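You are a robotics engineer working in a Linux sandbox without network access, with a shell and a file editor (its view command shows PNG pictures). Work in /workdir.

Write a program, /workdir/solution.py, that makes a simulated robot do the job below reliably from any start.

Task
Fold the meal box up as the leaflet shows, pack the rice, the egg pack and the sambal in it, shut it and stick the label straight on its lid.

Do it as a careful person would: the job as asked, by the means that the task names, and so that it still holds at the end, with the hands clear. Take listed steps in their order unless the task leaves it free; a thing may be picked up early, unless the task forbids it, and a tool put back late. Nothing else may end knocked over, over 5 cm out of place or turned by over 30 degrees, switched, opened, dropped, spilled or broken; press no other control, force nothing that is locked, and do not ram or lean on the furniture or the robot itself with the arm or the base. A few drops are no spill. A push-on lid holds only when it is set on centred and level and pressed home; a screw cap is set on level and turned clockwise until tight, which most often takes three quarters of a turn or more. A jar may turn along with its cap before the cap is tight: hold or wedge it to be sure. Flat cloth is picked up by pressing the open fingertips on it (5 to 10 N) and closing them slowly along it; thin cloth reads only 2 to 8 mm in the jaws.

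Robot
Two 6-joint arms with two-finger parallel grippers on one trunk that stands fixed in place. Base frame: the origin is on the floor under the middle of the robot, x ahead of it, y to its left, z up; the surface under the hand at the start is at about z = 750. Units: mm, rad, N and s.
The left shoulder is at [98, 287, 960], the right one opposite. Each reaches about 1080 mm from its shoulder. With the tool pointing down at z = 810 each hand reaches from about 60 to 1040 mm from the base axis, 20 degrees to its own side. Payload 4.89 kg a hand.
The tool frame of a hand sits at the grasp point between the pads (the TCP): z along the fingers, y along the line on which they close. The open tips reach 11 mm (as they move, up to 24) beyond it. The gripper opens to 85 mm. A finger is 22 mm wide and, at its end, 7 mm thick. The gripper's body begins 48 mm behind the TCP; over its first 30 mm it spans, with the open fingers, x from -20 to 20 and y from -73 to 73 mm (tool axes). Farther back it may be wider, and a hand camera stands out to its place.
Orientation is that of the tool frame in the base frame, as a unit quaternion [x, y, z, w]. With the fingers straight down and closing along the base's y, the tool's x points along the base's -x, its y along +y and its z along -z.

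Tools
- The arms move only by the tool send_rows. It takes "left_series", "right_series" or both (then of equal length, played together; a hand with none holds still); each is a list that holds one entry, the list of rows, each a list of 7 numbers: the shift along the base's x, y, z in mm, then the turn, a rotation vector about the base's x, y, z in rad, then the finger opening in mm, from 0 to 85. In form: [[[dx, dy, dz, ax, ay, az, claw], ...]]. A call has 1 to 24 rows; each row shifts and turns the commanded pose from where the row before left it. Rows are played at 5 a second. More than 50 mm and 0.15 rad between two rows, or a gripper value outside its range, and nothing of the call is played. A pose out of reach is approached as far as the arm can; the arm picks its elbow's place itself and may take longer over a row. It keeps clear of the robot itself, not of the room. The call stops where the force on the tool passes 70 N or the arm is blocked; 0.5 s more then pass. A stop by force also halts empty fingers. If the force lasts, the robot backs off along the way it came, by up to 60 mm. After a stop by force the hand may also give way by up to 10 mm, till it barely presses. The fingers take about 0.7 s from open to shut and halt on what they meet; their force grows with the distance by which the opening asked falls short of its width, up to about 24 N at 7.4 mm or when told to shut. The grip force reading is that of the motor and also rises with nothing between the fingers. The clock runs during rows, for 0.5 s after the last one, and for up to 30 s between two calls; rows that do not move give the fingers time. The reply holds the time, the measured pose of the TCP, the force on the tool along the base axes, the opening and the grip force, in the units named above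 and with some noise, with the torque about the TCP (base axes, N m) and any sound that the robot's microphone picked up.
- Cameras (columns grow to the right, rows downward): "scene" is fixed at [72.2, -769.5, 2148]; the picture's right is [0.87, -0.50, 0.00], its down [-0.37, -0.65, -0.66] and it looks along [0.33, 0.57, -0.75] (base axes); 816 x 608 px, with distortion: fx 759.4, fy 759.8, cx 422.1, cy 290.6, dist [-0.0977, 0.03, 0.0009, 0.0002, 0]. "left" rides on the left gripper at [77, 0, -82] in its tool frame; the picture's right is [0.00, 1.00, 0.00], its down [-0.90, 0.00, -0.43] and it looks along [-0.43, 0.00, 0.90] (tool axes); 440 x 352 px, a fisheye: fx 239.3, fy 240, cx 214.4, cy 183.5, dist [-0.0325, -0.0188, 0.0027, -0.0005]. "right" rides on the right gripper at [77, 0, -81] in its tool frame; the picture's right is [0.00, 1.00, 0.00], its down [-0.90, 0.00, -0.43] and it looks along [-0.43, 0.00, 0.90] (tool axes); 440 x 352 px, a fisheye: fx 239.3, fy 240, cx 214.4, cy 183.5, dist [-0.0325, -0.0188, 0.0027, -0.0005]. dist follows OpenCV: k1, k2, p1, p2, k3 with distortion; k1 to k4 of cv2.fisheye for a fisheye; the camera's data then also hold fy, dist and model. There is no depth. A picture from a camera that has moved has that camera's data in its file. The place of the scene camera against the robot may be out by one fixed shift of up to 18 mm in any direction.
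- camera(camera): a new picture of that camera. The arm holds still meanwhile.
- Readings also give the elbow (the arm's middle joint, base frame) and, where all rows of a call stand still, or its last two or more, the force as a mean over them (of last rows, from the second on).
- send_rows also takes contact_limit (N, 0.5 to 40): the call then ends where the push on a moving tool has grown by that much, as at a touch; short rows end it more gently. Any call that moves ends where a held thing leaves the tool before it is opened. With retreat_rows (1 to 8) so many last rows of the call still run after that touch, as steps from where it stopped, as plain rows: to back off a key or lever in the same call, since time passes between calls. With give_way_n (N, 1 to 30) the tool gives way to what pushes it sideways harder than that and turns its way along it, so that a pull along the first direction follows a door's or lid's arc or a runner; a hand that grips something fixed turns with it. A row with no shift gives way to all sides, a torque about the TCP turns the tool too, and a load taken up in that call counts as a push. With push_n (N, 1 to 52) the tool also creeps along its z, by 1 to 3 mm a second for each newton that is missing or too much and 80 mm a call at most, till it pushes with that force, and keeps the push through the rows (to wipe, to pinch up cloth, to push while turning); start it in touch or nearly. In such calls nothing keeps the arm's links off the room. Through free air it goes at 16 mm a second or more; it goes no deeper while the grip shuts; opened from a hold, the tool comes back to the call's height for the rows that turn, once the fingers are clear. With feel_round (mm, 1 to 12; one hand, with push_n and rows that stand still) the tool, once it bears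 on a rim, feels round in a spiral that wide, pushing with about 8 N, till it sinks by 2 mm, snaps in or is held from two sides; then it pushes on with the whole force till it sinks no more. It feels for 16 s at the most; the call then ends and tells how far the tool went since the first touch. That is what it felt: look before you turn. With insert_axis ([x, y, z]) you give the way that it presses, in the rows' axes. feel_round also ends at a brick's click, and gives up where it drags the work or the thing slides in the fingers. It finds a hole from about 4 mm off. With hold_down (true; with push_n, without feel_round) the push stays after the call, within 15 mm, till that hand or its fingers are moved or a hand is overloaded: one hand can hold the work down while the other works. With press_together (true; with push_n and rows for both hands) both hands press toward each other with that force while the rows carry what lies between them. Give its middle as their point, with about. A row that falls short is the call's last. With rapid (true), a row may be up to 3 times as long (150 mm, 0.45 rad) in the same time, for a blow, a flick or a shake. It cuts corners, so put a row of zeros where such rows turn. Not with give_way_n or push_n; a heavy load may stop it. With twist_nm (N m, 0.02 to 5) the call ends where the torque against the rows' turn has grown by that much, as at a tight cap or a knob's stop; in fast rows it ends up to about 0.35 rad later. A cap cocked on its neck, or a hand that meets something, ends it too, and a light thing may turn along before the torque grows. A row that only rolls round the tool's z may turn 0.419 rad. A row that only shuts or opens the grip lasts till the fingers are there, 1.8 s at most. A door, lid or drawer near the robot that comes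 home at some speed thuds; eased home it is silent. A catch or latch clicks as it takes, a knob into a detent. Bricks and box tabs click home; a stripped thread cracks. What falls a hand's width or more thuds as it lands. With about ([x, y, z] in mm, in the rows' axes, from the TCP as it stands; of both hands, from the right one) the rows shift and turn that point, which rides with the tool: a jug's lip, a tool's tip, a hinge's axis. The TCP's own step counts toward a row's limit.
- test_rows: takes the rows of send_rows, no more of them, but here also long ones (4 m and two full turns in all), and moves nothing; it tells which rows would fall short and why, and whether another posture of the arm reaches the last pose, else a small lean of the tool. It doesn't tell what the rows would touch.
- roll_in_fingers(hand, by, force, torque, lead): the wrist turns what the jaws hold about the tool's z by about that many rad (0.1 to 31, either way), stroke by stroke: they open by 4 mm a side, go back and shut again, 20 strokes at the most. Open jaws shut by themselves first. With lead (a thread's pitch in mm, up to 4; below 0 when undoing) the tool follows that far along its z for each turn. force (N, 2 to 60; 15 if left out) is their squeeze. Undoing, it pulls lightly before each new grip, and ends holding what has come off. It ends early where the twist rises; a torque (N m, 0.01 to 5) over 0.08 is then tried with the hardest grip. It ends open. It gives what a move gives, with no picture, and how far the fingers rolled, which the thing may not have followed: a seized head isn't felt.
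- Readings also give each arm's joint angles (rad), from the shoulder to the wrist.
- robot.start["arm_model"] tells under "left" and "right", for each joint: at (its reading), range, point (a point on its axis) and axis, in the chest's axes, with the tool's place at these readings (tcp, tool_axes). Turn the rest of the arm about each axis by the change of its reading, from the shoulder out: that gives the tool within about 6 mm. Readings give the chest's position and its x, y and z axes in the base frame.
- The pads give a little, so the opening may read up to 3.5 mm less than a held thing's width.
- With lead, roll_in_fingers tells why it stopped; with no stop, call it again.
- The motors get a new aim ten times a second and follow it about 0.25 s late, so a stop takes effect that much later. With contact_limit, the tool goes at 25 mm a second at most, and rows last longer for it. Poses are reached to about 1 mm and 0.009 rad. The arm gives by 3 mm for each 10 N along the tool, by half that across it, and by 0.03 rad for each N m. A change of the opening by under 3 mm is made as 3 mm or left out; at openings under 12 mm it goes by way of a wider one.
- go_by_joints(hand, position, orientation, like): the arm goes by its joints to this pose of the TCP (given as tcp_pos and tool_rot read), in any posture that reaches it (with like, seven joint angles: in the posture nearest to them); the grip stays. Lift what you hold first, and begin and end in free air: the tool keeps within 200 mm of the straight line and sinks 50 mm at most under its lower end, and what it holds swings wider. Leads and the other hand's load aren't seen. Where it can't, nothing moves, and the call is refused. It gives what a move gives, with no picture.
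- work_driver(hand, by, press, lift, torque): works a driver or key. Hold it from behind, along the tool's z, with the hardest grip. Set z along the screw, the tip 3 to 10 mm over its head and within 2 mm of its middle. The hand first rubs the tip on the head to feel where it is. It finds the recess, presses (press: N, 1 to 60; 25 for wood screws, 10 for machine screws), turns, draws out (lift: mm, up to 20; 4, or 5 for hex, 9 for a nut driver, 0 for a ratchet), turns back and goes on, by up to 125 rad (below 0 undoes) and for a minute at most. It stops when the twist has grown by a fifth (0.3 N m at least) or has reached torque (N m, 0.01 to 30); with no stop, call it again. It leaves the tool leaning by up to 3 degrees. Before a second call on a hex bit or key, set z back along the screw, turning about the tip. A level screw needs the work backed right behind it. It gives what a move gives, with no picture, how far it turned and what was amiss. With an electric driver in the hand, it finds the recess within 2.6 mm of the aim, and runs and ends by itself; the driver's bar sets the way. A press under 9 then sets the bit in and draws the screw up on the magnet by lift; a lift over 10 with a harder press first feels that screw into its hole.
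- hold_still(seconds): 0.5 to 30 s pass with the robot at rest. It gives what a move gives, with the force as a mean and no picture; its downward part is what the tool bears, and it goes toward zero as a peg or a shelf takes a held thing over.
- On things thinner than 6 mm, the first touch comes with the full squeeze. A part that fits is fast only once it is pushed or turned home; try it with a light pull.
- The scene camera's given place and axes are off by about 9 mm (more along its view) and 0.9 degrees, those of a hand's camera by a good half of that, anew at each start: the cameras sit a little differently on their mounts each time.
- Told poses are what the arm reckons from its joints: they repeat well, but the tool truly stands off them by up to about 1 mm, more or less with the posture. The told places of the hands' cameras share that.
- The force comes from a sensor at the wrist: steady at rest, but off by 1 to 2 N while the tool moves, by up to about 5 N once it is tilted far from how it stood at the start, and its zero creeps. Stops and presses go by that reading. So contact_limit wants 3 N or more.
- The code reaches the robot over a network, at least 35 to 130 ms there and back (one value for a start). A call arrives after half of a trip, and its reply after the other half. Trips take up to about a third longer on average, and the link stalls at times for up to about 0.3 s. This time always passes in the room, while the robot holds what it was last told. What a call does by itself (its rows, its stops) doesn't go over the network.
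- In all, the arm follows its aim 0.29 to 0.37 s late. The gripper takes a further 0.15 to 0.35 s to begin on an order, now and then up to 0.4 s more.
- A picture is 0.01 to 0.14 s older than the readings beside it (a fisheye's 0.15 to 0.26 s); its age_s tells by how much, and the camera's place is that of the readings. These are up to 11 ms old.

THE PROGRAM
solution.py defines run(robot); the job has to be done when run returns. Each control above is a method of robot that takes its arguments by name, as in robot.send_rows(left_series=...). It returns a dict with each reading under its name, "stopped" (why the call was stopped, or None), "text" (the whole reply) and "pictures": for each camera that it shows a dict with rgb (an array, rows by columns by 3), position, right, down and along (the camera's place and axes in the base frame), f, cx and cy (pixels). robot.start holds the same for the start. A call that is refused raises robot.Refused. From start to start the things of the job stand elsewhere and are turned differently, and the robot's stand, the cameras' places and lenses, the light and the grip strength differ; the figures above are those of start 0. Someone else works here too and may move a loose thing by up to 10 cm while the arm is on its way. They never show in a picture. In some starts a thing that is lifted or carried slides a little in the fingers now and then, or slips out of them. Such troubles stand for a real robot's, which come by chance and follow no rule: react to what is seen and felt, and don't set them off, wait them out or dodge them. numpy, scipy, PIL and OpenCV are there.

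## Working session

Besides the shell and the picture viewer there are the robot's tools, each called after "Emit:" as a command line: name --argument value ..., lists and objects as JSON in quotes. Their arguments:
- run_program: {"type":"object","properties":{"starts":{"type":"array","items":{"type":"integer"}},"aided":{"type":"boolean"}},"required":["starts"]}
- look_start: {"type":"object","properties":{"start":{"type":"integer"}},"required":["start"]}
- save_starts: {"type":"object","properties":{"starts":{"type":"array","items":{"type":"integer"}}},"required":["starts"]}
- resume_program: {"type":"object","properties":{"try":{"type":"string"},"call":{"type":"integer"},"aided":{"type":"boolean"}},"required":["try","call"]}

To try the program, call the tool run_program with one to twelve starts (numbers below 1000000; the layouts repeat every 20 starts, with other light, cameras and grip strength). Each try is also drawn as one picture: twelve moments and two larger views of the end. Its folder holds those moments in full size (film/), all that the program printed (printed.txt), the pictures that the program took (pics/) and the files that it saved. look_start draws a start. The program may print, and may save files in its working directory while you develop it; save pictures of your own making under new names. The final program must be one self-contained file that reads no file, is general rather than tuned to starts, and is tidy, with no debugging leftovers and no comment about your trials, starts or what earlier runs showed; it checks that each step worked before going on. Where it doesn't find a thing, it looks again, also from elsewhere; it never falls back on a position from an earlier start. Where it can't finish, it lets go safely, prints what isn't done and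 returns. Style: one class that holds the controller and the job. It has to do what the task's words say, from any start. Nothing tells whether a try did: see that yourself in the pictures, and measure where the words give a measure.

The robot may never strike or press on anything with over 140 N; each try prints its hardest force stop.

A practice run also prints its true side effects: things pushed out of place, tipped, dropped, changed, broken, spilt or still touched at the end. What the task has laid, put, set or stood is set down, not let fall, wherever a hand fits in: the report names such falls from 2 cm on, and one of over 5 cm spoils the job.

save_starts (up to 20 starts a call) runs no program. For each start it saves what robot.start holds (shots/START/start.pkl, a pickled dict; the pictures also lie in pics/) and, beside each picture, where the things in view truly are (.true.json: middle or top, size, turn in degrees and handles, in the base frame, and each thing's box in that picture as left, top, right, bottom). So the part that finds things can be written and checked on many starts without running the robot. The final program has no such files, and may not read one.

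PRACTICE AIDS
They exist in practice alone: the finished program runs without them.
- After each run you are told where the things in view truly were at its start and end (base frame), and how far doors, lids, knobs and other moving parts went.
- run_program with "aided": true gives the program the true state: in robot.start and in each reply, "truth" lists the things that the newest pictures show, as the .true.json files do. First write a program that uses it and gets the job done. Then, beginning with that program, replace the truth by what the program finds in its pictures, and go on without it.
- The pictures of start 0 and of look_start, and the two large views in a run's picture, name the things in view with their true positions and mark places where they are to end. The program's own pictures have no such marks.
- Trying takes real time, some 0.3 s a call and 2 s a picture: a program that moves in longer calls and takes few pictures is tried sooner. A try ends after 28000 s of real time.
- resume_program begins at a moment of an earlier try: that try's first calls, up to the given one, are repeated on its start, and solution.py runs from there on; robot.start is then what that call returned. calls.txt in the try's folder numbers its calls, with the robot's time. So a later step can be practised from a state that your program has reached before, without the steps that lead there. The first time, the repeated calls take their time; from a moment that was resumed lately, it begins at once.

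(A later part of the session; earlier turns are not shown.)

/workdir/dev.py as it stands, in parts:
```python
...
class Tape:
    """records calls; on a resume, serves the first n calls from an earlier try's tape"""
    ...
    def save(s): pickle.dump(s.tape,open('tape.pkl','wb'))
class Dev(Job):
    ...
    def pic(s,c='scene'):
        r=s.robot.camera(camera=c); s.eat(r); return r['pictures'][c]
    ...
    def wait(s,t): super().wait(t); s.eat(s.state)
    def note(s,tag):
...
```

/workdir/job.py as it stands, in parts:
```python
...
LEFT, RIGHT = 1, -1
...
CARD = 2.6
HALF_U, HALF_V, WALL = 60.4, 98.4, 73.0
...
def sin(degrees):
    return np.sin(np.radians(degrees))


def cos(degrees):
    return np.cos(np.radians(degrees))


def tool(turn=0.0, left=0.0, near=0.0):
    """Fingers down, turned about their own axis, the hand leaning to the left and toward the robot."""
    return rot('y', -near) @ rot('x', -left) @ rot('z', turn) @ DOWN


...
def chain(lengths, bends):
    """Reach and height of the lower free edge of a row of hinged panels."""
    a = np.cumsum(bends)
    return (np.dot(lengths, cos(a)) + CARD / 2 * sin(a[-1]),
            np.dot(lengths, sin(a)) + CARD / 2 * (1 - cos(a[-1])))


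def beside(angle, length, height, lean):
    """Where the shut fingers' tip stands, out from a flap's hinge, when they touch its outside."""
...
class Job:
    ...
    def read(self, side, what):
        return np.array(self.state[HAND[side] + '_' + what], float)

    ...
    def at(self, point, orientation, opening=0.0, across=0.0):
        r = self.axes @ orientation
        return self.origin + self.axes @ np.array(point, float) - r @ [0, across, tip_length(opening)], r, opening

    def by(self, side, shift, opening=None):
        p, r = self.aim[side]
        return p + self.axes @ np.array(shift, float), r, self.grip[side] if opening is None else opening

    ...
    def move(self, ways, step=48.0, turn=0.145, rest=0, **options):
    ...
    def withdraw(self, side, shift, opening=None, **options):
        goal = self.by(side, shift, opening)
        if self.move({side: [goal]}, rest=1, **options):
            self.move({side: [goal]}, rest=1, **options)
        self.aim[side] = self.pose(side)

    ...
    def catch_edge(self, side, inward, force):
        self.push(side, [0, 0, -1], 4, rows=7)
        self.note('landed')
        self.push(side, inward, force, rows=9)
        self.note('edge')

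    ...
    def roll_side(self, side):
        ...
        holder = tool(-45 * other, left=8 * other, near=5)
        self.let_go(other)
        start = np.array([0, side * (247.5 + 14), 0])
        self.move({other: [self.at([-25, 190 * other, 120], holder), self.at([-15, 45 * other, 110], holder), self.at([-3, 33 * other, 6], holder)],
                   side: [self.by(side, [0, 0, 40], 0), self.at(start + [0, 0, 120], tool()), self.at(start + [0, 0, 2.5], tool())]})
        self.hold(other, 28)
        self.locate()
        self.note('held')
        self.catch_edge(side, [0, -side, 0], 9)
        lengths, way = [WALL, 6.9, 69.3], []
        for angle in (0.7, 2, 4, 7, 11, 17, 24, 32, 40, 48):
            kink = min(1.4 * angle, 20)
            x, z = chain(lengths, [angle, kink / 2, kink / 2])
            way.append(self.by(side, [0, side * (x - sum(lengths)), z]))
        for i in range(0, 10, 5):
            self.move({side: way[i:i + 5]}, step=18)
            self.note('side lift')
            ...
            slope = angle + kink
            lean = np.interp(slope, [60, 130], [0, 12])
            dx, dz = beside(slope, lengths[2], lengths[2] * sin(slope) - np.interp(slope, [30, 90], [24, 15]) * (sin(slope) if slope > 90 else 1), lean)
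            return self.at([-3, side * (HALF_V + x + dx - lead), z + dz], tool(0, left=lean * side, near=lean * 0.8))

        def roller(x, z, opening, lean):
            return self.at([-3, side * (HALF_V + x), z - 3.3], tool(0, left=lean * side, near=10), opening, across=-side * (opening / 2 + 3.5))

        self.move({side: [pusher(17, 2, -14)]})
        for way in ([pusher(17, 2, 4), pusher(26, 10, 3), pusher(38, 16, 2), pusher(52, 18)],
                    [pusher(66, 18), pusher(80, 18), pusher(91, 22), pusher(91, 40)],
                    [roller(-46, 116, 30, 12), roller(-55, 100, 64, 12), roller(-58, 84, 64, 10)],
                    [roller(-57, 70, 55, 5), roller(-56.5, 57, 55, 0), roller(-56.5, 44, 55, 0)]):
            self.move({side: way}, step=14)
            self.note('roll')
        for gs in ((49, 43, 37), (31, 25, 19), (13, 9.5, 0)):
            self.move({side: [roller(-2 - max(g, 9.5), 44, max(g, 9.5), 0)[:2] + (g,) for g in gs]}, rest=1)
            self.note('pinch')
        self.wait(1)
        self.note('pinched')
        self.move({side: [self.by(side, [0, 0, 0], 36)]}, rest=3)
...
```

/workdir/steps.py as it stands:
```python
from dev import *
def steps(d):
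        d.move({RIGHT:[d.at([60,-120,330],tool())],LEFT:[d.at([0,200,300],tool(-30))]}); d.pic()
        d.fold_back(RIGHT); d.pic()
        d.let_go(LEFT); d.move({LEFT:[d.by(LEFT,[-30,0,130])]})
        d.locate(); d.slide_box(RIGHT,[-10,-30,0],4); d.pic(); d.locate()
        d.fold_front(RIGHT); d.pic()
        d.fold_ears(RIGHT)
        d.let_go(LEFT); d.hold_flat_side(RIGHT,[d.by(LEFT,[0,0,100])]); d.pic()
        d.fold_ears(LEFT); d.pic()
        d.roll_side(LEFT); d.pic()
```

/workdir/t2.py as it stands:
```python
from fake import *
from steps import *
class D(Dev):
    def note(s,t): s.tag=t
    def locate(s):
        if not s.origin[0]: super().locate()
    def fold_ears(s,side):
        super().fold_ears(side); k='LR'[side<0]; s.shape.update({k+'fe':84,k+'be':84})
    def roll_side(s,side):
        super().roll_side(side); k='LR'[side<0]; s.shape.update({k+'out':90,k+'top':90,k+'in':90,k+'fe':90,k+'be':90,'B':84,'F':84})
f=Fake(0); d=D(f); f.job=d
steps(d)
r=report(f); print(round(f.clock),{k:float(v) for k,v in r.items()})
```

Emit:
resume_program --try "023_start0" --call 24 --aided true

```text
start 0: the program ran to its end; ended at 217 s after 72 calls; force stops 0; side effects: meal is still touched; picture: runs/025_start0/film.png
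truly, at the start (base frame, mm): meal box middle [505.0, 119.0, 751.0], turned -92.0 degrees; rice middle [712.0, 333.0, 768.0], turned 15.0 degrees; meal box inside top [509.0, 119.0, 753.0], turned -92.0 degrees; egg pack middle [690.0, 415.0, 768.0], turned 15.0 degrees; sambal middle [670.0, 493.0, 767.0], turned 15.0 degrees; label middle [673.0, -202.0, 825.0], turned -94.0 degrees; meal box right back ear middle [596.0, -6.0, 751.0], turned to 0.0 degrees (shut 90.0, open 0.0); meal box right outer wall middle [500.0, -16.0, 751.0], turned to -0.0 degrees (shut 90.0, open 0.0); meal box right wall top middle [499.0, -56.0, 751.0], turned to 0.0 degrees (shut 90.0, open 0.0); meal box right inner wall middle [498.0, -95.0, 751.0], turned to 0.0 degrees (shut 90.0, open 0.0); meal board middle [689.0, 420.0, 765.0], turned 15.0 degrees; meal box right lid wing middle [693.0, -2.0, 751.0], turned to 0.0 degrees (shut 90.0, open 0.0); meal box left inner wall middle [512.0, 333.0, 751.0], turned to 0.0 degrees (shut 90.0, open 0.0); meal box back wall middle [602.0, 116.0, 751.0], turned to -0.0 degrees (shut 90.0, open 0.0); meal box right front ear middle [405.0, 0.0, 751.0], turned to -0.0 degrees (shut 90.0, open 0.0); meal box left wall top middle [511.0, 294.0, 751.0], turned to 0.0 degrees (shut 90.0, open 0.0)
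truly, at the end (base frame, mm): meal box middle [489.0, 90.0, 751.0], turned -88.0 degrees; rice middle [712.0, 333.0, 768.0], turned 15.0 degrees; meal box inside top [493.0, 90.0, 753.0], turned -88.0 degrees; egg pack middle [690.0, 415.0, 768.0], turned 15.0 degrees; sambal middle [670.0, 493.0, 767.0], turned 15.0 degrees; label middle [673.0, -202.0, 825.0], turned -94.0 degrees; meal box right back ear middle [539.0, -4.0, 794.0], turned to 88.6 degrees (shut 90.0, open 0.0); meal box back wall middle [562.0, 93.0, 786.0], turned to 70.5 degrees (shut 90.0, open 0.0); meal box front wall middle [393.0, 87.0, 751.0], turned to 0.0 degrees (shut 90.0, open 0.0); meal box right outer wall middle [494.0, -45.0, 752.0], turned to 0.1 degrees (shut 90.0, open 0.0); meal box right front ear middle [398.0, -35.0, 752.0], turned to 1.2 degrees (shut 90.0, open 0.0); meal box right wall top middle [495.0, -85.0, 752.0], turned to -0.6 degrees (shut 90.0, open 0.0); meal box left back ear middle [533.0, 187.0, 794.0], turned to 88.2 degrees (shut 90.0, open 0.0); meal box left lid wing middle [587.0, 208.0, 877.0], turned to -0.0 degrees (shut 90.0, open 0.0); meal box lid middle [590.0, 93.0, 877.0], turned to 3.4 degrees (shut 90.0, open 0.0); meal box right lid wing middle [594.0, -21.0, 877.0], turned to 0.9 degrees (shut 90.0, open 0.0)
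truly, parts that move: meal box right back ear turns from 90 (shut) to 0 (open) degrees: 0 at the start, -5 to 153.3 on the way, 88.6 at the end; meal box right outer wall turns from 90 (shut) to 0 (open) degrees: -0 at the start, -0.1 to 1.3 on the way, 0.1 at the end; meal box right wall top turns from 90 (shut) to 0 (open) degrees: 0 at the start, -0.6 to 0.2 on the way, -0.6 at the end; meal box right inner wall turns from 90 (shut) to 0 (open) degrees: 0 at the start, 0 to 0.7 on the way, 0.5 at the end; meal box right lid wing turns from 90 (shut) to 0 (open) degrees: 0 at the start, 0 to 1 on the way, 0.9 at the end; meal box left inner wall turns from 90 (shut) to 0 (open) degrees: 0 at the start, 0 to 10.1 on the way, 0.3 at the end; meal box back wall turns from 90 (shut) to 0 (open) degrees: -0 at the start, -0 to 76.6 on the way, 70.5 at the end; meal box right front ear turns from 90 (shut) to 0 (open) degrees: -0 at the start, -0 to 1.3 on the way, 1.2 at the end
] yaw0 tilt2
ear #51 t=116.8 |r [40.4 -67.6 26. ] F[-1.1 -2.2 1.3] w0 | Rbe=153 Lout=-0 B=70 Lfe=1
ear held #52 t=121.3 | 
ear done #53 t=125.0 |r [34.8 -210.5 116.9] F[0.1 -0.2 1.1] w0 | Rbe=89
at ear #54 t=126.9 |r [-97. -130.6 10.8] F[0.1 -1.2 1.3] w0 | 
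ear #55 t=129.0 |l [1.4 204.2 2.1] F[-4.1 -2.1 28. ] w86 |r [-33.7 -110.2 26.4] F[-0.1 -0.6 1.2] w0 | 
ear #56 t=131.0 |r [-39.7 -67. 25.2] F[-0.2 -0.6 1.3] w0 | 
ear held #57 t=135.5 | 
ear done #58 t=138.3 |r [-34.9 -209.4 116.1] F[0.4 -0.6 1.3] w0 | 
     >> ['stopped in row 2 (left hand): the held thing left the tool; the commanded pose is now the measured one']
side held #62 t=147.3 |l [0.2 204.2 126. ] F[-0.5 -0.5 1.1] w84 |r [-0. -205.6 2.2] F[-2.9 2.4 27.4] w86 | 
at ear #64 t=151.1 |l [97.4 131.1 12.4] F[-1. -0.4 2.8] w0 | 
ear #65 t=153.3 |l [34.4 111.7 27.7] F[-0.2 1. 2.6] w0 | Lbe=70 Rout=1 box[0. 0. 5.] yaw0 tilt2
ear #66 t=155.2 |l [41.3 66.8 25.8] F[-1.5 0.7 3.8] w0 | Lbe=153 Rout=-0 Rfe=1
ear held #67 t=159.8 | 
ear done #68 t=163.4 |l [35.9 210.4 116.2] F[-1.2 -0.5 2.5] w0 | Lbe=88
at ear #69 t=165.3 |l [-95.8 130.7 10.7] F[-1.1 -0.7 3.2] w0 | 
ear #70 t=167.5 |l [-32. 110. 26.8] F[-1.4 -0.4 3. ] w0 | 
ear #71 t=169.4 |l [-39.4 67. 24.7] F[-1. -0.4 2.5] w0 | 
ear held #72 t=173.9 | 
ear done #73 t=176.7 |l [-34. 208.5 117. ] F[-0.9 -0.6 2.7] w0 | 
     >> ['stopped in row 2 (right hand): the held thing left the tool; the commanded pose is now the measured one']
held #78 t=184.5 |l [1. 260.7 2. ] F[0.2 -0.7 0.3] w0 |r [-3. -32.8 4. ] F[-5.4 -4.3 27.6] w0 | 
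landed #79 t=186.6 |l [1.4 260.8 -0.2] F[-0.2 -0.1 5.2] w0 | 
edge #80 t=189.1 |l [1.1 254.7 -0.1] F[0.6 6. 5.1] w0 | 
side lift #81 t=190.9 |l [0.4 244.9 45.3] F[-0.1 3.3 0.9] w0 | Lin=10 Ltop=11 Lout=8
side lift #82 t=193.4 |l [0.9 182.9 123.1] F[0.4 -0.6 -0.1] w0 | Ltop=0 Lin=0
side lifted #84 t=196.0 |l [0.8 257.4 64.5] F[-0. -0.9 0.4] w0 | 
roll #86 t=199.9 |l [-2.8 185.1 111.8] F[-0.2 -0.8 0.1] w0 | 
roll #87 t=202.8 |l [-3.2 66.4 122.9] F[-0.3 -1. 0.4] w0 | Lout=0
roll #88 t=204.8 |l [-1.9 75.5 75.3] F[-0.2 -1. 0.7] w64 |r [-2.6 -32.6 4. ] F[-3.9 -1.3 26.3] w0 | 
roll #89 t=206.1 |l [-3. 73. 41.] F[0.3 -1.1 0.1] w55 | 
pinch #90 t=207.6 |l [-2.9 81.9 41.3] F[0.3 -1. -0.1] w37 | 
pinch #91 t=209.2 |l [-2.8 90.4 41.6] F[0.2 -1.1 -0.1] w19 | 
pinch #92 t=211.3 |l [-2.8 94.9 41.6] F[-0.1 -1.2 -0.1] w0 | 
pinched #93 t=212.8 | 
opened #94 t=214.9 | 
rolled #95 t=216.5 |l [-23.4 155.1 152.7] F[-0.4 -1.2 0. ] w36 | 
355.4479639530182
```

```bash
cd /workdir; cut -c1-200 runs/025_start0/printed.txt | head -48
```

```text
     >> ['stopped in row 2 (left hand): the held thing left the tool; the commanded pose is now the measured one']
tuck held #29 t=65.1 |l [-28.2 203.2 156. ] F[-0.2 -0.4 1.1] w85 |r [102.6 -0.4 213. ] F[-0.2 0.8 0.2] w3 | B=76
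slid #30 t=66.5 |l [-1.9 233.8 156. ] F[-0.4 -0.4 0.9] w85 | box[-2. -0.3 1. ] yaw-0 tilt0
slid #32 t=71.4 |r [103.8 -189.1 283.1] F[0.2 0.3 -0.3] w60 | box[-2. -0.3 0. ] yaw-0 tilt0
base held #35 t=77.9 |l [-20.9 -0.2 7.5] F[-4.1 -1.6 31.4] w32 |r [-146.3 -21.6 2.7] F[0.1 -0.2 0.2] w0 | 
landed #36 t=80.0 |r [-147.1 -21.8 -2. ] F[-3. 0.6 1.6] w0 | 
edge #37 t=82.6 |r [-146.9 -21.9 -2. ] F[-11.1 2.6 1.6] w0 | 
front lift #38 t=86.5 |r [-118.3 -22.1 52.3] F[0.3 0.4 -0.1] w0 | 
front lifted #39 t=87.6 |r [-152. -22. 40.] F[0.2 0.1 0. ] w0 | 
side held #42 t=94.1 |l [0.1 204. 2.4] F[-2.8 -3.9 27.4] w86 |r [-147.1 49.2 8.4] F[0. 0.2 -0.9] w0 | 
front #43 t=96.5 |r [-83.9 48.9 56.1] F[-0.4 0.6 -0.6] w0 | 
front #44 t=98.8 |r [-18.6 49.6 28.5] F[0. 0.2 0.1] w0 | 
front held #45 t=104.4 | 
front done #47 t=108.7 |r [-99.9 -199.4 130.5] F[-0.2 0. -0.4] w0 | 
at ear #49 t=112.7 |r [97.5 -131.9 11.8] F[0.3 -0.2 1.2] w0 | 
ear #50 t=114.8 |r [34. -112.6 27. ] F[1.1 -2.2 0.4] w0 | Rbe=69 Lout=1 box[-1. 0. 5.] yaw0 tilt2
ear #51 t=116.8 |r [40.4 -67.6 26. ] F[-1.1 -2.2 1.3] w0 | Rbe=153 Lout=-0 B=70 Lfe=1
ear held #52 t=121.3 | 
ear done #53 t=125.0 |r [34.8 -210.5 116.9] F[0.1 -0.2 1.1] w0 | Rbe=89
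at ear #54 t=126.9 |r [-97. -130.6 10.8] F[0.1 -1.2 1.3] w0 | 
ear #55 t=129.0 |l [1.4 204.2 2.1] F[-4.1 -2.1 28. ] w86 |r [-33.7 -110.2 26.4] F[-0.1 -0.6 1.2] w0 | 
ear #56 t=131.0 |r [-39.7 -67. 25.2] F[-0.2 -0.6 1.3] w0 | 
ear held #57 t=135.5 | 
ear done #58 t=138.3 |r [-34.9 -209.4 116.1] F[0.4 -0.6 1.3] w0 | 
     >> ['stopped in row 2 (left hand): the held thing left the tool; the commanded pose is now the measured one']
side held #62 t=147.3 |l [0.2 204.2 126. ] F[-0.5 -0.5 1.1] w84 |r [-0. -205.6 2.2] F[-2.9 2.4 27.4] w86 | 
at ear #64 t=151.1 |l [97.4 131.1 12.4] F[-1. -0.4 2.8] w0 | 
ear #65 t=153.3 |l [34.4 111.7 27.7] F[-0.2 1. 2.6] w0 | Lbe=70 Rout=1 box[0. 0. 5.] yaw0 tilt2
ear #66 t=155.2 |l [41.3 66.8 25.8] F[-1.5 0.7 3.8] w0 | Lbe=153 Rout=-0 Rfe=1
ear held #67 t=159.8 | 
ear done #68 t=163.4 |l [35.9 210.4 116.2] F[-1.2 -0.5 2.5] w0 | Lbe=88
at ear #69 t=165.3 |l [-95.8 130.7 10.7] F[-1.1 -0.7 3.2] w0 | 
ear #70 t=167.5 |l [-32. 110. 26.8] F[-1.4 -0.4 3. ] w0 | 
ear #71 t=169.4 |l [-39.4 67. 24.7] F[-1. -0.4 2.5] w0 | 
ear held #72 t=173.9 | 
ear done #73 t=176.7 |l [-34. 208.5 117. ] F[-0.9 -0.6 2.7] w0 | 
     >> ['stopped in row 2 (right hand): the held thing left the tool; the commanded pose is now the measured one']
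held #78 t=184.5 |l [1. 260.7 2. ] F[0.2 -0.7 0.3] w0 |r [-3. -32.8 4. ] F[-5.4 -4.3 27.6] w0 | 
landed #79 t=186.6 |l [1.4 260.8 -0.2] F[-0.2 -0.1 5.2] w0 | 
edge #80 t=189.1 |l [1.1 254.7 -0.1] F[0.6 6. 5.1] w0 | 
side lift #81 t=190.9 |l [0.4 244.9 45.3] F[-0.1 3.3 0.9] w0 | Lin=10 Ltop=11 Lout=8
side lift #82 t=193.4 |l [0.9 182.9 123.1] F[0.4 -0.6 -0.1] w0 | Ltop=0 Lin=0
side lifted #84 t=196.0 |l [0.8 257.4 64.5] F[-0. -0.9 0.4] w0 | 
roll #86 t=199.9 |l [-2.8 185.1 111.8] F[-0.2 -0.8 0.1] w0 | 
roll #87 t=202.8 |l [-3.2 66.4 122.9] F[-0.3 -1. 0.4] w0 | Lout=0
roll #88 t=204.8 |l [-1.9 75.5 75.3] F[-0.2 -1. 0.7] w64 |r [-2.6 -32.6 4. ] F[-3.9 -1.3 26.3] w0 | 
roll #89 t=206.1 |l [-3. 73. 41.] F[0.3 -1.1 0.1] w55 | 
pinch #90 t=207.6 |l [-2.9 81.9 41.3] F[0.3 -1. -0.1] w37 | 
```

```bash
cd /workdir; cat > solution.py <<'E'
import sys; sys.path.insert(0,'/workdir')
from dev import *
def run(robot):
    d=Dev(robot); robot._n=0
    side=RIGHT
    d.grip={LEFT:80,RIGHT:0}
    def back(angle, radius, s, lead=0.0):
            lean = np.interp(angle, [30, 70], [10, 0])
            x, z = beside(angle, radius, radius * sin(angle) - np.interp(angle, [30, 90], [28, 22]) * (sin(angle) if angle > 90 else 1), lean)
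            return d.at([HALF_U + x - lead, s * side, z], tool(-90 * side, near=-lean))
    def go(A,tag,step=20,rest=3):
        d.move({side:[back(a,103,-15) for a in A]},step=step,rest=rest); d.pic(); d.note(f'{tag} {A[-1]}')
    d.note('start')
    d.wait(20); d.note('20 s')
    for a in (140,130,120,110,100,90,80,70): go([a],'out')
    d.wait(5); d.note('5 s')
    go([80,90,100],'in'); go([90,80,70],'out')
    go([85,100,115,130,140,147],'in'); go([152],'in'); go([157],'in'); go([162],'in'); d.wait(3)
    go([150,135,120,105,90,75],'out')
    d.wait(5); d.note('5 s')
E

```

```text
(no output)
```

Emit:
resume_program --try "023_start0" --call 21 --aided true

```text
start 0: the program ran to its end; ended at 94 s after 33 calls; force stops 0; side effects: meal left inner is still touched; picture: runs/026_start0/film.png
truly, at the start (base frame, mm): meal box middle [505.0, 119.0, 751.0], turned -92.0 degrees; rice middle [712.0, 333.0, 768.0], turned 15.0 degrees; meal box inside top [509.0, 119.0, 753.0], turned -92.0 degrees; egg pack middle [690.0, 415.0, 768.0], turned 15.0 degrees; sambal middle [670.0, 493.0, 767.0], turned 15.0 degrees; label middle [673.0, -202.0, 825.0], turned -94.0 degrees; meal box right back ear middle [596.0, -6.0, 751.0], turned to 0.0 degrees (shut 90.0, open 0.0); meal box right outer wall middle [500.0, -16.0, 751.0], turned to -0.0 degrees (shut 90.0, open 0.0); meal box right wall top middle [499.0, -56.0, 751.0], turned to 0.0 degrees (shut 90.0, open 0.0); meal box right inner wall middle [498.0, -95.0, 751.0], turned to 0.0 degrees (shut 90.0, open 0.0); meal board middle [689.0, 420.0, 765.0], turned 15.0 degrees; meal box right lid wing middle [693.0, -2.0, 751.0], turned to 0.0 degrees (shut 90.0, open 0.0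); meal box left inner wall middle [512.0, 333.0, 751.0], turned to 0.0 degrees (shut 90.0, open 0.0); meal box back wall middle [602.0, 116.0, 751.0], turned to -0.0 degrees (shut 90.0, open 0.0); meal box right front ear middle [405.0, 0.0, 751.0], turned to -0.0 degrees (shut 90.0, open 0.0); meal box left wall top middle [511.0, 294.0, 751.0], turned to 0.0 degrees (shut 90.0, open 0.0)
truly, at the end (base frame, mm): meal box middle [502.0, 120.0, 752.0], turned -93.0 degrees; rice middle [712.0, 333.0, 768.0], turned 15.0 degrees; meal box inside top [506.0, 120.0, 753.0], turned -93.0 degrees; egg pack middle [690.0, 415.0, 768.0], turned 15.0 degrees; sambal middle [670.0, 493.0, 767.0], turned 15.0 degrees; label middle [673.0, -202.0, 825.0], turned -94.0 degrees; meal box left inner wall middle [512.0, 334.0, 751.0], turned to 0.6 degrees (shut 90.0, open 0.0); meal box left wall top middle [510.0, 295.0, 751.0], turned to -0.6 degrees (shut 90.0, open 0.0); meal box left outer wall middle [508.0, 255.0, 752.0], turned to -0.0 degrees (shut 90.0, open 0.0); meal box lid middle [539.0, 118.0, 881.0], turned to 4.6 degrees (shut 90.0, open 0.0); meal box back wall middle [557.0, 118.0, 788.0], turned to 98.1 degrees (shut 90.0, open 0.0); meal box left back ear middle [579.0, 233.0, 789.0], turned to -37.1 degrees (shut 90.0, open 0.0); meal box left lid wing middle [544.0, 233.0, 881.0], turned to 0.0 degrees (shut 90.0, open 0.0); meal box left front ear middle [412.0, 247.0, 752.0], turned to 0.3 degrees (shut 90.0, open 0.0); meal box right back ear middle [568.0, 0.0, 789.0], turned to -37.1 degrees (shut 90.0, open 0.0); meal box right lid wing middle [533.0, 4.0, 881.0], turned to 1.0 degrees (shut 90.0, open 0.0)
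truly, parts that move: meal box right back ear turns from 90 (shut) to 0 (open) degrees: 0 at the start, -72.6 to 0 on the way, -37.1 at the end; meal box right outer wall turns from 90 (shut) to 0 (open) degrees: -0 at the start, -0 to -0 on the way, 0 at the end; meal box right wall top turns from 90 (shut) to 0 (open) degrees: 0 at the start, 0 to 0 on the way, 0 at the end; meal box right inner wall turns from 90 (shut) to 0 (open) degrees: 0 at the start, 0 to 0 on the way, 0 at the end; meal box right lid wing turns from 90 (shut) to 0 (open) degrees: 0 at the start, 0 to 10.7 on the way, 1 at the end; meal box left inner wall turns from 90 (shut) to 0 (open) degrees: 0 at the start, 0 to 0.7 on the way, 0.6 at the end; meal box back wall turns from 90 (shut) to 0 (open) degrees: -0 at the start, -0 to 160.8 on the way, 98.1 at the end; meal box right front ear turns from 90 (shut) to 0 (open) degrees: -0 at the start, -0 to -0 on the way, 0 at the end
start #0 t=50.9 |l [2.3 203.7 2.4] F[-3.5 -2.5 27.1] w86 |r [2.8 14.6 46.3] F[2.1 -2.2 6.1] w0 | lid=6 B=144 Lbe=-18 Rwing=1
20 s #1 t=50.9 | 
out 140 #3 t=52.4 |r [5.7 15.6 49.9] F[1.2 0.9 1.6] w0 | B=141 Lbe=-13
out 130 #5 t=54.0 |r [17.4 15.3 59.3] F[0.6 0.1 1. ] w0 | lid=5 B=130 Lbe=-5
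out 120 #7 t=55.6 |r [30.1 15.6 67.3] F[0.5 0.2 -0.2] w0 | B=120
out 110 #9 t=57.2 |r [44.2 15.1 73.5] F[0.1 0.7 -0.2] w0 | B=114
out 100 #11 t=58.9 |r [58.4 15.3 77.1] F[0.1 0.5 -0.4] w0 | B=109
out 90 #13 t=60.5 |r [73.8 15.5 78.1] F[-0.1 0.1 0.3] w0 | B=104
out 80 #15 t=62.1 |r [91.3 15.8 75.9] F[0.5 0.8 -0.2] w0 | B=98
out 70 #17 t=63.8 |r [108.3 16. 70.4] F[0.3 0.3 -0.1] w0 | B=93
5 s #18 t=69.4 | 
in 100 #20 t=71.3 |r [58.8 15.2 77.5] F[0.3 0.4 -0.1] w0 | B=109
out 70 #22 t=73.4 |r [108.4 15.1 70.3] F[0.1 0.6 -0.4] w0 | B=93
in 147 #24 t=76.8 |r [2.7 15.8 46. ] F[5.2 1.7 8.2] w0 | B=144 Lbe=-15 box[-2. -0.1 0. ] yaw-1 tilt0
in 152 #26 t=78.4 |r [-0.1 15.8 42. ] F[4.6 0.5 12.6] w0 | B=148 Lbe=-24 box[-2. -0.1 0. ] yaw-1 tilt0
in 157 #28 t=80.0 |r [-2.2 15.7 38. ] F[3.7 -1.5 18.9] w0 | B=151 Lbe=-34 box[-2. -0.1 0. ] yaw-1 tilt0
in 162 #30 t=81.6 |r [-5.1 15.8 32.4] F[-2.2 -3.5 21.2] w0 | B=156 Lbe=-52 Rbe=-52 box[-2. -0.1 0. ] yaw-1 tilt0
out 75 #33 t=88.8 |r [100.3 15.3 72.7] F[-0. 0.1 -0.1] w0 | B=98 Lbe=-37 Rbe=-37 box[-1. -0. 1.] yaw-1 tilt0
5 s #34 t=94.4 | box[-1. -0. 1.] yaw-1 tilt0
```

```bash
cd /workdir; sed -n 18,28p runs/026_start0/calls.txt; sed -n 18,25p runs/023_start0/calls.txt; tail -3 runs/026_start0/calls.txt
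```

```text
18 40.8 s send_rows
19 43.4 s send_rows
20 45.3 s send_rows
21 50.9 s hold_still
22 52.4 s send_rows
23 52.5 s camera
24 54.0 s send_rows
25 54.1 s camera
26 55.6 s send_rows
27 55.7 s camera
28 57.2 s send_rows
18 40.8 s send_rows
19 43.4 s send_rows
20 45.3 s send_rows
21 50.9 s hold_still
22 53.8 s send_rows
23 56.0 s send_rows
24 56.1 s camera
25 58.0 s send_rows
52 88.8 s send_rows
53 88.8 s camera
54 94.4 s hold_still
```

```bash
cd /workdir; cat > solution.py <<'E'
import sys; sys.path.insert(0,'/workdir')
from steps import *
class D(Dev):
    def wait(s,t):
        if s.robot.live: t=28
        super().wait(t)
    def note(s,tag):
        super().note(tag)
        if tag=='ear done':
            for i in range(3): Dev.wait(s,3); super().note('later')
            raise SystemExit
def run(robot):
    t=Tape(robot,'025_start0',51)
    try:
        d=D(t); steps(d)
    except SystemExit: pass
    finally: t.save()
E

```

```text
(no output)
```

Emit:
resume_program --try "025_start0" --call 51 --aided true

```text
start 0: the program ran to its end; ended at 159 s after 5 calls; force stops 0; side effects: meal left inner is still touched; picture: runs/027_start0/film.png
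truly, at the start (base frame, mm): meal box middle [505.0, 119.0, 751.0], turned -92.0 degrees; rice middle [712.0, 333.0, 768.0], turned 15.0 degrees; meal box inside top [509.0, 119.0, 753.0], turned -92.0 degrees; egg pack middle [690.0, 415.0, 768.0], turned 15.0 degrees; sambal middle [670.0, 493.0, 767.0], turned 15.0 degrees; label middle [673.0, -202.0, 825.0], turned -94.0 degrees; meal box right back ear middle [596.0, -6.0, 751.0], turned to 0.0 degrees (shut 90.0, open 0.0); meal box right outer wall middle [500.0, -16.0, 751.0], turned to -0.0 degrees (shut 90.0, open 0.0); meal box right wall top middle [499.0, -56.0, 751.0], turned to 0.0 degrees (shut 90.0, open 0.0); meal box right inner wall middle [498.0, -95.0, 751.0], turned to 0.0 degrees (shut 90.0, open 0.0); meal board middle [689.0, 420.0, 765.0], turned 15.0 degrees; meal box right lid wing middle [693.0, -2.0, 751.0], turned to 0.0 degrees (shut 90.0, open 0.0); meal box left inner wall middle [512.0, 333.0, 751.0], turned to 0.0 degrees (shut 90.0, open 0.0); meal box back wall middle [602.0, 116.0, 751.0], turned to -0.0 degrees (shut 90.0, open 0.0); meal box right front ear middle [405.0, 0.0, 751.0], turned to -0.0 degrees (shut 90.0, open 0.0); meal box left wall top middle [511.0, 294.0, 751.0], turned to 0.0 degrees (shut 90.0, open 0.0)
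truly, at the end (base frame, mm): meal box middle [489.0, 90.0, 752.0], turned -88.0 degrees; rice middle [712.0, 333.0, 768.0], turned 15.0 degrees; meal box inside top [493.0, 90.0, 753.0], turned -88.0 degrees; egg pack middle [690.0, 415.0, 768.0], turned 15.0 degrees; sambal middle [670.0, 493.0, 767.0], turned 15.0 degrees; label middle [673.0, -202.0, 825.0], turned -94.0 degrees; meal box left inner wall middle [483.0, 304.0, 751.0], turned to 0.6 degrees (shut 90.0, open 0.0); meal box left wall top middle [484.0, 265.0, 751.0], turned to -0.6 degrees (shut 90.0, open 0.0); meal box left outer wall middle [486.0, 225.0, 752.0], turned to -0.0 degrees (shut 90.0, open 0.0); meal box left back ear middle [561.0, 214.0, 784.0], turned to -4.9 degrees (shut 90.0, open 0.0); meal box left front ear middle [390.0, 209.0, 752.0], turned to 1.0 degrees (shut 90.0, open 0.0); meal box right lid wing middle [595.0, -21.0, 877.0], turned to 0.9 degrees (shut 90.0, open 0.0); meal box right inner wall middle [496.0, -124.0, 752.0], turned to -0.0 degrees (shut 90.0, open 0.0); meal box right wall top middle [494.0, -85.0, 752.0], turned to -0.0 degrees (shut 90.0, open 0.0); meal box right back ear middle [539.0, -3.0, 794.0], turned to 91.3 degrees (shut 90.0, open 0.0); meal box right outer wall middle [493.0, -45.0, 752.0], turned to 0.1 degrees (shut 90.0, open 0.0)
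truly, parts that move: meal box right back ear turns from 90 (shut) to 0 (open) degrees: 0 at the start, -5 to 153.3 on the way, 91.3 at the end; meal box right outer wall turns from 90 (shut) to 0 (open) degrees: -0 at the start, -0 to 0.2 on the way, 0.1 at the end; meal box right wall top turns from 90 (shut) to 0 (open) degrees: 0 at the start, 0 to 0 on the way, -0 at the end; meal box right inner wall turns from 90 (shut) to 0 (open) degrees: 0 at the start, 0 to 0 on the way, -0 at the end; meal box right lid wing turns from 90 (shut) to 0 (open) degrees: 0 at the start, 0 to 1 on the way, 0.9 at the end; meal box left inner wall turns from 90 (shut) to 0 (open) degrees: 0 at the start, 0 to 0.7 on the way, 0.6 at the end; meal box back wall turns from 90 (shut) to 0 (open) degrees: -0 at the start, -0 to 76.6 on the way, 70.3 at the end; meal box right front ear turns from 90 (shut) to 0 (open) degrees: -0 at the start, -0 to 0.9 on the way, 0.9 at the end
ear #51 t=116.8 |r [40.4 -67.6 26. ] F[-1.1 -2.2 1.3] w0 | Rbe=153 Lout=-0 B=70 Lfe=1
ear held #52 t=145.4 | Rbe=152
ear done #53 t=148.1 |r [35.1 -210.8 116.9] F[-0.4 -0.8 0.8] w0 | Rbe=91
later #54 t=151.7 |l [0.3 204.7 2.2] F[-3.3 -2.4 27.4] w86 | 
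later #55 t=155.2 | 
later #56 t=158.8 |
```

```bash
cd /workdir; python - <<'E'
s=open('job.py').read()
a=s.index("        self.catch_edge(side, [0, -side, 0], 9)"); b=s.index("        def roller(")
s=s[:a]+'''        self.catch_edge(side, [0, -side, 0], 12)
        way = [self.by(side, [0, -side * 77 * (1 - cos(a)), 75 * sin(a)]) for a in (2, *range(5, 58, 4))]
        self.move({side: way})
        self.note('side lift')
        self.withdraw(side, [0, 42 * side, -10])
        self.note('side lifted')
        self.locate()

        def jaws(outer, slope, lean, depth, opening, gap=0.0):
            x, z = chain([WALL, 76.2], [outer, slope - outer])
            point = [0, side * (HALF_V + x + gap - depth * sin(lean)), z - depth * cos(lean)]
            return self.at(point, tool(0, left=lean * side, near=np.interp(outer, [20, 80], [0, 0])), max(opening, CARD), across=side * max(opening, CARD) / 2)[:2] + (opening,)

        self.move({side: [jaws(0, 50, 22, -10, 50, 45), jaws(0, 20, 22, 20, 50, 12)]}, rest=2)
        self.note('beside')
        self.move({side: [jaws(0, a, 22, d, 50) for a, d in ((20, 20), (27, 19), (35, 19), (45, 21), (56, 24), (68, 28))]}, step=12)
        self.note('pushed')
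        self.move({side: [jaws(0, 68, 22, 28, g) for g in (38, 26, 14, 0)]}, rest=3)
        self.note('gripped')
        way = [jaws(o, a, 90 - a, 28, 0) for o, a in ((6, 70), (14, 73), (25, 77), (38, 82), (52, 87), (66, 92), (80, 97), (91, 101))]
        for i in (0, 4):
            self.move({side: way[i:i + 4]}, step=18)
            self.note('raised')
        self.wait(2)
        self.move({side: way[::-1][1:4] + [jaws(40, 75, 15, 28, 0)]}, step=25)
        self.move({side: [jaws(40, 75, 15, 28, 0)[:2] + (40,)]}, rest=2)
        self.move({side: [jaws(40, 75, 15, -18, 0)[:2] + (40,), jaws(40, 75, 15, -18, 0, 60)]})
        self.note('released')
        lengths = [WALL, 6.9, 69.3]

        def pusher(angle, kink, lead=0.0):
            x, z = chain(lengths[:2], [angle, kink * 0.8])
            slope = angle + kink
            lean = np.interp(slope, [60, 130], [0, 12])
            dx, dz = beside(slope, lengths[2], lengths[2] * sin(slope) - 18 * (sin(slope) if slope > 90 else 1), lean)
            return self.at([-3, side * (HALF_V + x + dx - lead), z + dz], tool(0, left=lean * side, near=lean * 0.8))

'''+s[b:]
a=s.index("        self.move({side: [pusher(17, 2, -14)]})"); b=s.index("                    [roller(-57, 70")
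s=s[:a]+'''        self.move({side: [pusher(30, 25, -12)]})
        for way in ([pusher(36, 28), pusher(50, 36), pusher(64, 44)], [pusher(78, 52), pusher(91, 58)],
                    [roller(-52, 104, 30, 12), roller(-55, 96, 64, 12), roller(-58, 84, 64, 10)],
'''+s[b:]
open('job.py','w').write(s)
E
cat > solution.py <<'E'
import sys; sys.path.insert(0,'/workdir')
from steps import *
def run(robot):
    t=Tape(robot,'025_start0',79)
    try:
        d=Dev(t); steps(d)
        print(time.time()-d.t0)
    finally: t.save()
E
python t2.py
```

```text
206 {(28, 'back done', 'r', 'foll-/tuck'): 2.7, (28, 'back done', 'r', 'link-/tuck'): 5.4, (29, 'tuck held', 'r', 'foll-/tuck'): 3.0, (29, 'tuck held', 'r', 'link-/tuck'): 5.7, (29, 'tuck held', 'r', 'coup-/tuck'): 4.2, (49, 'at ear', 'r', 'foll+/Rbe'): 2.8, (54, 'at ear', 'r', 'foll+/Rfe'): 4.7, (55, 'ear', 'r', 'coup-/Rfe'): 4.7, (55, 'ear', 'r', 'link-/Rfe'): 5.0, (63, 'at ear', 'l', 'foll-/Lbe'): 2.8, (68, 'at ear', 'l', 'foll-/Lfe'): 4.7, (69, 'ear', 'l', 'coup+/Lfe'): 4.7, (69, 'ear', 'l', 'link+/Lfe'): 5.0}
```

Emit:
resume_program --try "025_start0" --call 79 --aided true

```text
start 0: the program ran to its end; ended at 242 s after 24 calls; force stops 0; side effects: meal is still touched; meal left inner is still touched; picture: runs/028_start0/film.png
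truly, at the start (base frame, mm): meal box middle [505.0, 119.0, 751.0], turned -92.0 degrees; rice middle [712.0, 333.0, 768.0], turned 15.0 degrees; meal box inside top [509.0, 119.0, 753.0], turned -92.0 degrees; egg pack middle [690.0, 415.0, 768.0], turned 15.0 degrees; sambal middle [670.0, 493.0, 767.0], turned 15.0 degrees; label middle [673.0, -202.0, 825.0], turned -94.0 degrees; meal box right back ear middle [596.0, -6.0, 751.0], turned to 0.0 degrees (shut 90.0, open 0.0); meal box right outer wall middle [500.0, -16.0, 751.0], turned to -0.0 degrees (shut 90.0, open 0.0); meal box right wall top middle [499.0, -56.0, 751.0], turned to 0.0 degrees (shut 90.0, open 0.0); meal box right inner wall middle [498.0, -95.0, 751.0], turned to 0.0 degrees (shut 90.0, open 0.0); meal board middle [689.0, 420.0, 765.0], turned 15.0 degrees; meal box right lid wing middle [693.0, -2.0, 751.0], turned to 0.0 degrees (shut 90.0, open 0.0); meal box left inner wall middle [512.0, 333.0, 751.0], turned to 0.0 degrees (shut 90.0, open 0.0); meal box back wall middle [602.0, 116.0, 751.0], turned to -0.0 degrees (shut 90.0, open 0.0); meal box right front ear middle [405.0, 0.0, 751.0], turned to -0.0 degrees (shut 90.0, open 0.0); meal box left wall top middle [511.0, 294.0, 751.0], turned to 0.0 degrees (shut 90.0, open 0.0)
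truly, at the end (base frame, mm): meal box middle [489.0, 91.0, 751.0], turned -88.0 degrees; rice middle [712.0, 333.0, 768.0], turned 15.0 degrees; meal box inside top [493.0, 91.0, 753.0], turned -88.0 degrees; egg pack middle [690.0, 415.0, 768.0], turned 15.0 degrees; sambal middle [670.0, 493.0, 767.0], turned 15.0 degrees; label middle [673.0, -202.0, 825.0], turned -94.0 degrees; meal box left inner wall middle [486.0, 187.0, 851.0], turned to 65.6 degrees (shut 90.0, open 0.0); meal box left wall top middle [485.0, 214.0, 824.0], turned to 2.3 degrees (shut 90.0, open 0.0); meal box right back ear middle [546.0, -2.0, 795.0], turned to 88.5 degrees (shut 90.0, open 0.0); meal box back wall middle [567.0, 94.0, 784.0], turned to 61.9 degrees (shut 90.0, open 0.0); meal box left outer wall middle [486.0, 201.0, 786.0], turned to 71.4 degrees (shut 90.0, open 0.0); meal box front wall middle [393.0, 88.0, 752.0], turned to 0.0 degrees (shut 90.0, open 0.0); meal box right outer wall middle [494.0, -44.0, 752.0], turned to 0.3 degrees (shut 90.0, open 0.0); meal box left back ear middle [539.0, 189.0, 795.0], turned to 88.3 degrees (shut 90.0, open 0.0); meal box right front ear middle [398.0, -34.0, 752.0], turned to 1.3 degrees (shut 90.0, open 0.0); meal box left lid wing middle [605.0, 210.0, 869.0], turned to -0.0 degrees (shut 90.0, open 0.0)
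truly, parts that move: meal box right back ear turns from 90 (shut) to 0 (open) degrees: 0 at the start, 0 to 153.3 on the way, 88.5 at the end; meal box right outer wall turns from 90 (shut) to 0 (open) degrees: -0 at the start, -0.1 to 2.9 on the way, 0.3 at the end; meal box right wall top turns from 90 (shut) to 0 (open) degrees: 0 at the start, -0.6 to 0.2 on the way, -0.6 at the end; meal box right inner wall turns from 90 (shut) to 0 (open) degrees: 0 at the start, 0 to 0.7 on the way, 0.5 at the end; meal box right lid wing turns from 90 (shut) to 0 (open) degrees: 0 at the start, 0 to 1 on the way, 0.9 at the end; meal box left inner wall turns from 90 (shut) to 0 (open) degrees: 0 at the start, 0 to 98.4 on the way, 65.6 at the end; meal box back wall turns from 90 (shut) to 0 (open) degrees: -0 at the start, -0 to 71 on the way, 61.9 at the end; meal box right front ear turns from 90 (shut) to 0 (open) degrees: -0 at the start, -0 to 2.6 on the way, 1.3 at the end
landed #79 t=186.6 |l [1.4 260.8 -0.2] F[-0.2 -0.1 5.2] w0 | 
edge #80 t=189.2 |l [1.4 254. -0.3] F[-0.6 9.8 5.1] w0 | 
side lift #81 t=192.9 |l [1. 217.2 63.3] F[0.2 4.7 6.5] w0 | Lin=51 Ltop=11
side lifted #82 t=194.1 |l [0.8 257.6 50.9] F[0.2 -1.3 0.3] w0 |r [-3. -33. 4.] F[-3.8 -2.2 27.2] w0 | Lin=21 Ltop=-1
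beside #83 t=196.2 |l [-0.6 224.9 17.2] F[-0.5 -0.4 1.8] w50 | 
pushed #84 t=198.7 |l [0.1 167.9 55.1] F[-0.6 1.5 2. ] w50 | Lin=46 Ltop=11 Lout=10
gripped #85 t=200.8 |l [-0.2 189. 46.1] F[-0.1 -3.5 1.2] w3 | 
raised #86 t=202.6 |l [-0.8 160.7 91. ] F[1.4 -6.8 -7.8] w3 |r [-2.6 -31.9 4.2] F[-5. -0.6 28.8] w0 | Lin=32 Ltop=4 Lout=44
raised #87 t=204.9 |l [-0.1 88.4 122.2] F[-0.3 1.8 -8.9] w3 |r [-2.4 -31.7 6.8] F[-2.6 0.4 30.2] w0 | Lin=10 Ltop=-2 Lout=90 Rout=3 Lbe=90 Rfe=3 box[1. 1. 5.] yaw0 tilt3
released #91 t=213.6 |l [0. 238.6 139.6] F[-0.1 -1.2 0.7] w0 |r [-2.4 -31.8 4.1] F[-2.7 0.4 27.9] w0 | Rout=0 Lin=24 Rfe=1 Ltop=1 Lbe=88
roll #93 t=217.5 |l [-3.6 125.3 123.2] F[-0.4 0.1 0.5] w0 | Lin=27 Ltop=2 Lout=72
roll #94 t=219.4 |l [-3.6 55.6 106.9] F[-0.5 0.4 1.1] w0 | Lin=42 Ltop=9 Lout=97 Lbe=109
roll #95 t=221.0 |l [-2.5 75.1 75.3] F[-0. -0.7 3.2] w65 | Ltop=15 Lin=66 Lout=101 Lbe=127 B=68
roll #96 t=222.3 |l [0.2 64.5 53.4] F[7.1 -17.9 25.3] w68 | Lin=93 Ltop=9 Lout=96 Lbe=117 B=65
pinch #97 t=223.8 |l [-2.7 80.2 43.8] F[1.5 -0.8 7.4] w58 | Lin=96 Ltop=7 Lout=89 Lbe=105 B=62
pinch #98 t=225.5 |l [-2.6 89.2 43. ] F[1.8 -3.4 5.9] w55 | Lin=98 Lout=83 Lbe=97
pinch #99 t=231.8 |l [-2.9 93.3 44.9] F[0.2 -4.5 8.5] w54 | Lin=98 Lout=80 Lbe=93
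pinched #100 t=233.4 | 
opened #101 t=240.6 |l [-3. 93.2 47.6] F[0.8 -1.1 2.9] w48 | Lout=83 Lbe=97
     >> ['stopped in row 3 (left hand): the held thing left the tool; the commanded pose is now the measured one']
rolled #102 t=241.7 |l [-6.7 103.2 109.3] F[0.3 -0.6 0.2] w39 | Lin=65 Ltop=2 Lout=71 Lbe=88
139.51172733306885
```

```bash
cd /workdir; ls runs/028_start0/film runs/028_start0/pics | head -40; python -c "
import cv2,glob
f=sorted(glob.glob('runs/028_start0/film/*'))
print(cv2.imread(f[-1]).shape, cv2.imread('runs/028_start0/film.png').shape)"
```

```text
runs/028_start0/film:
00_115s.png
01_121s.png
02_138s.png
03_147s.png
04_155s.png
05_163s.png
06_184s.png
07_196s.png
08_207s.png
09_219s.png
10_242s.png
11_242s.png

runs/028_start0/pics:
136_scene.json
136_scene.png
(400, 640, 3) (1000, 1280, 3)
```

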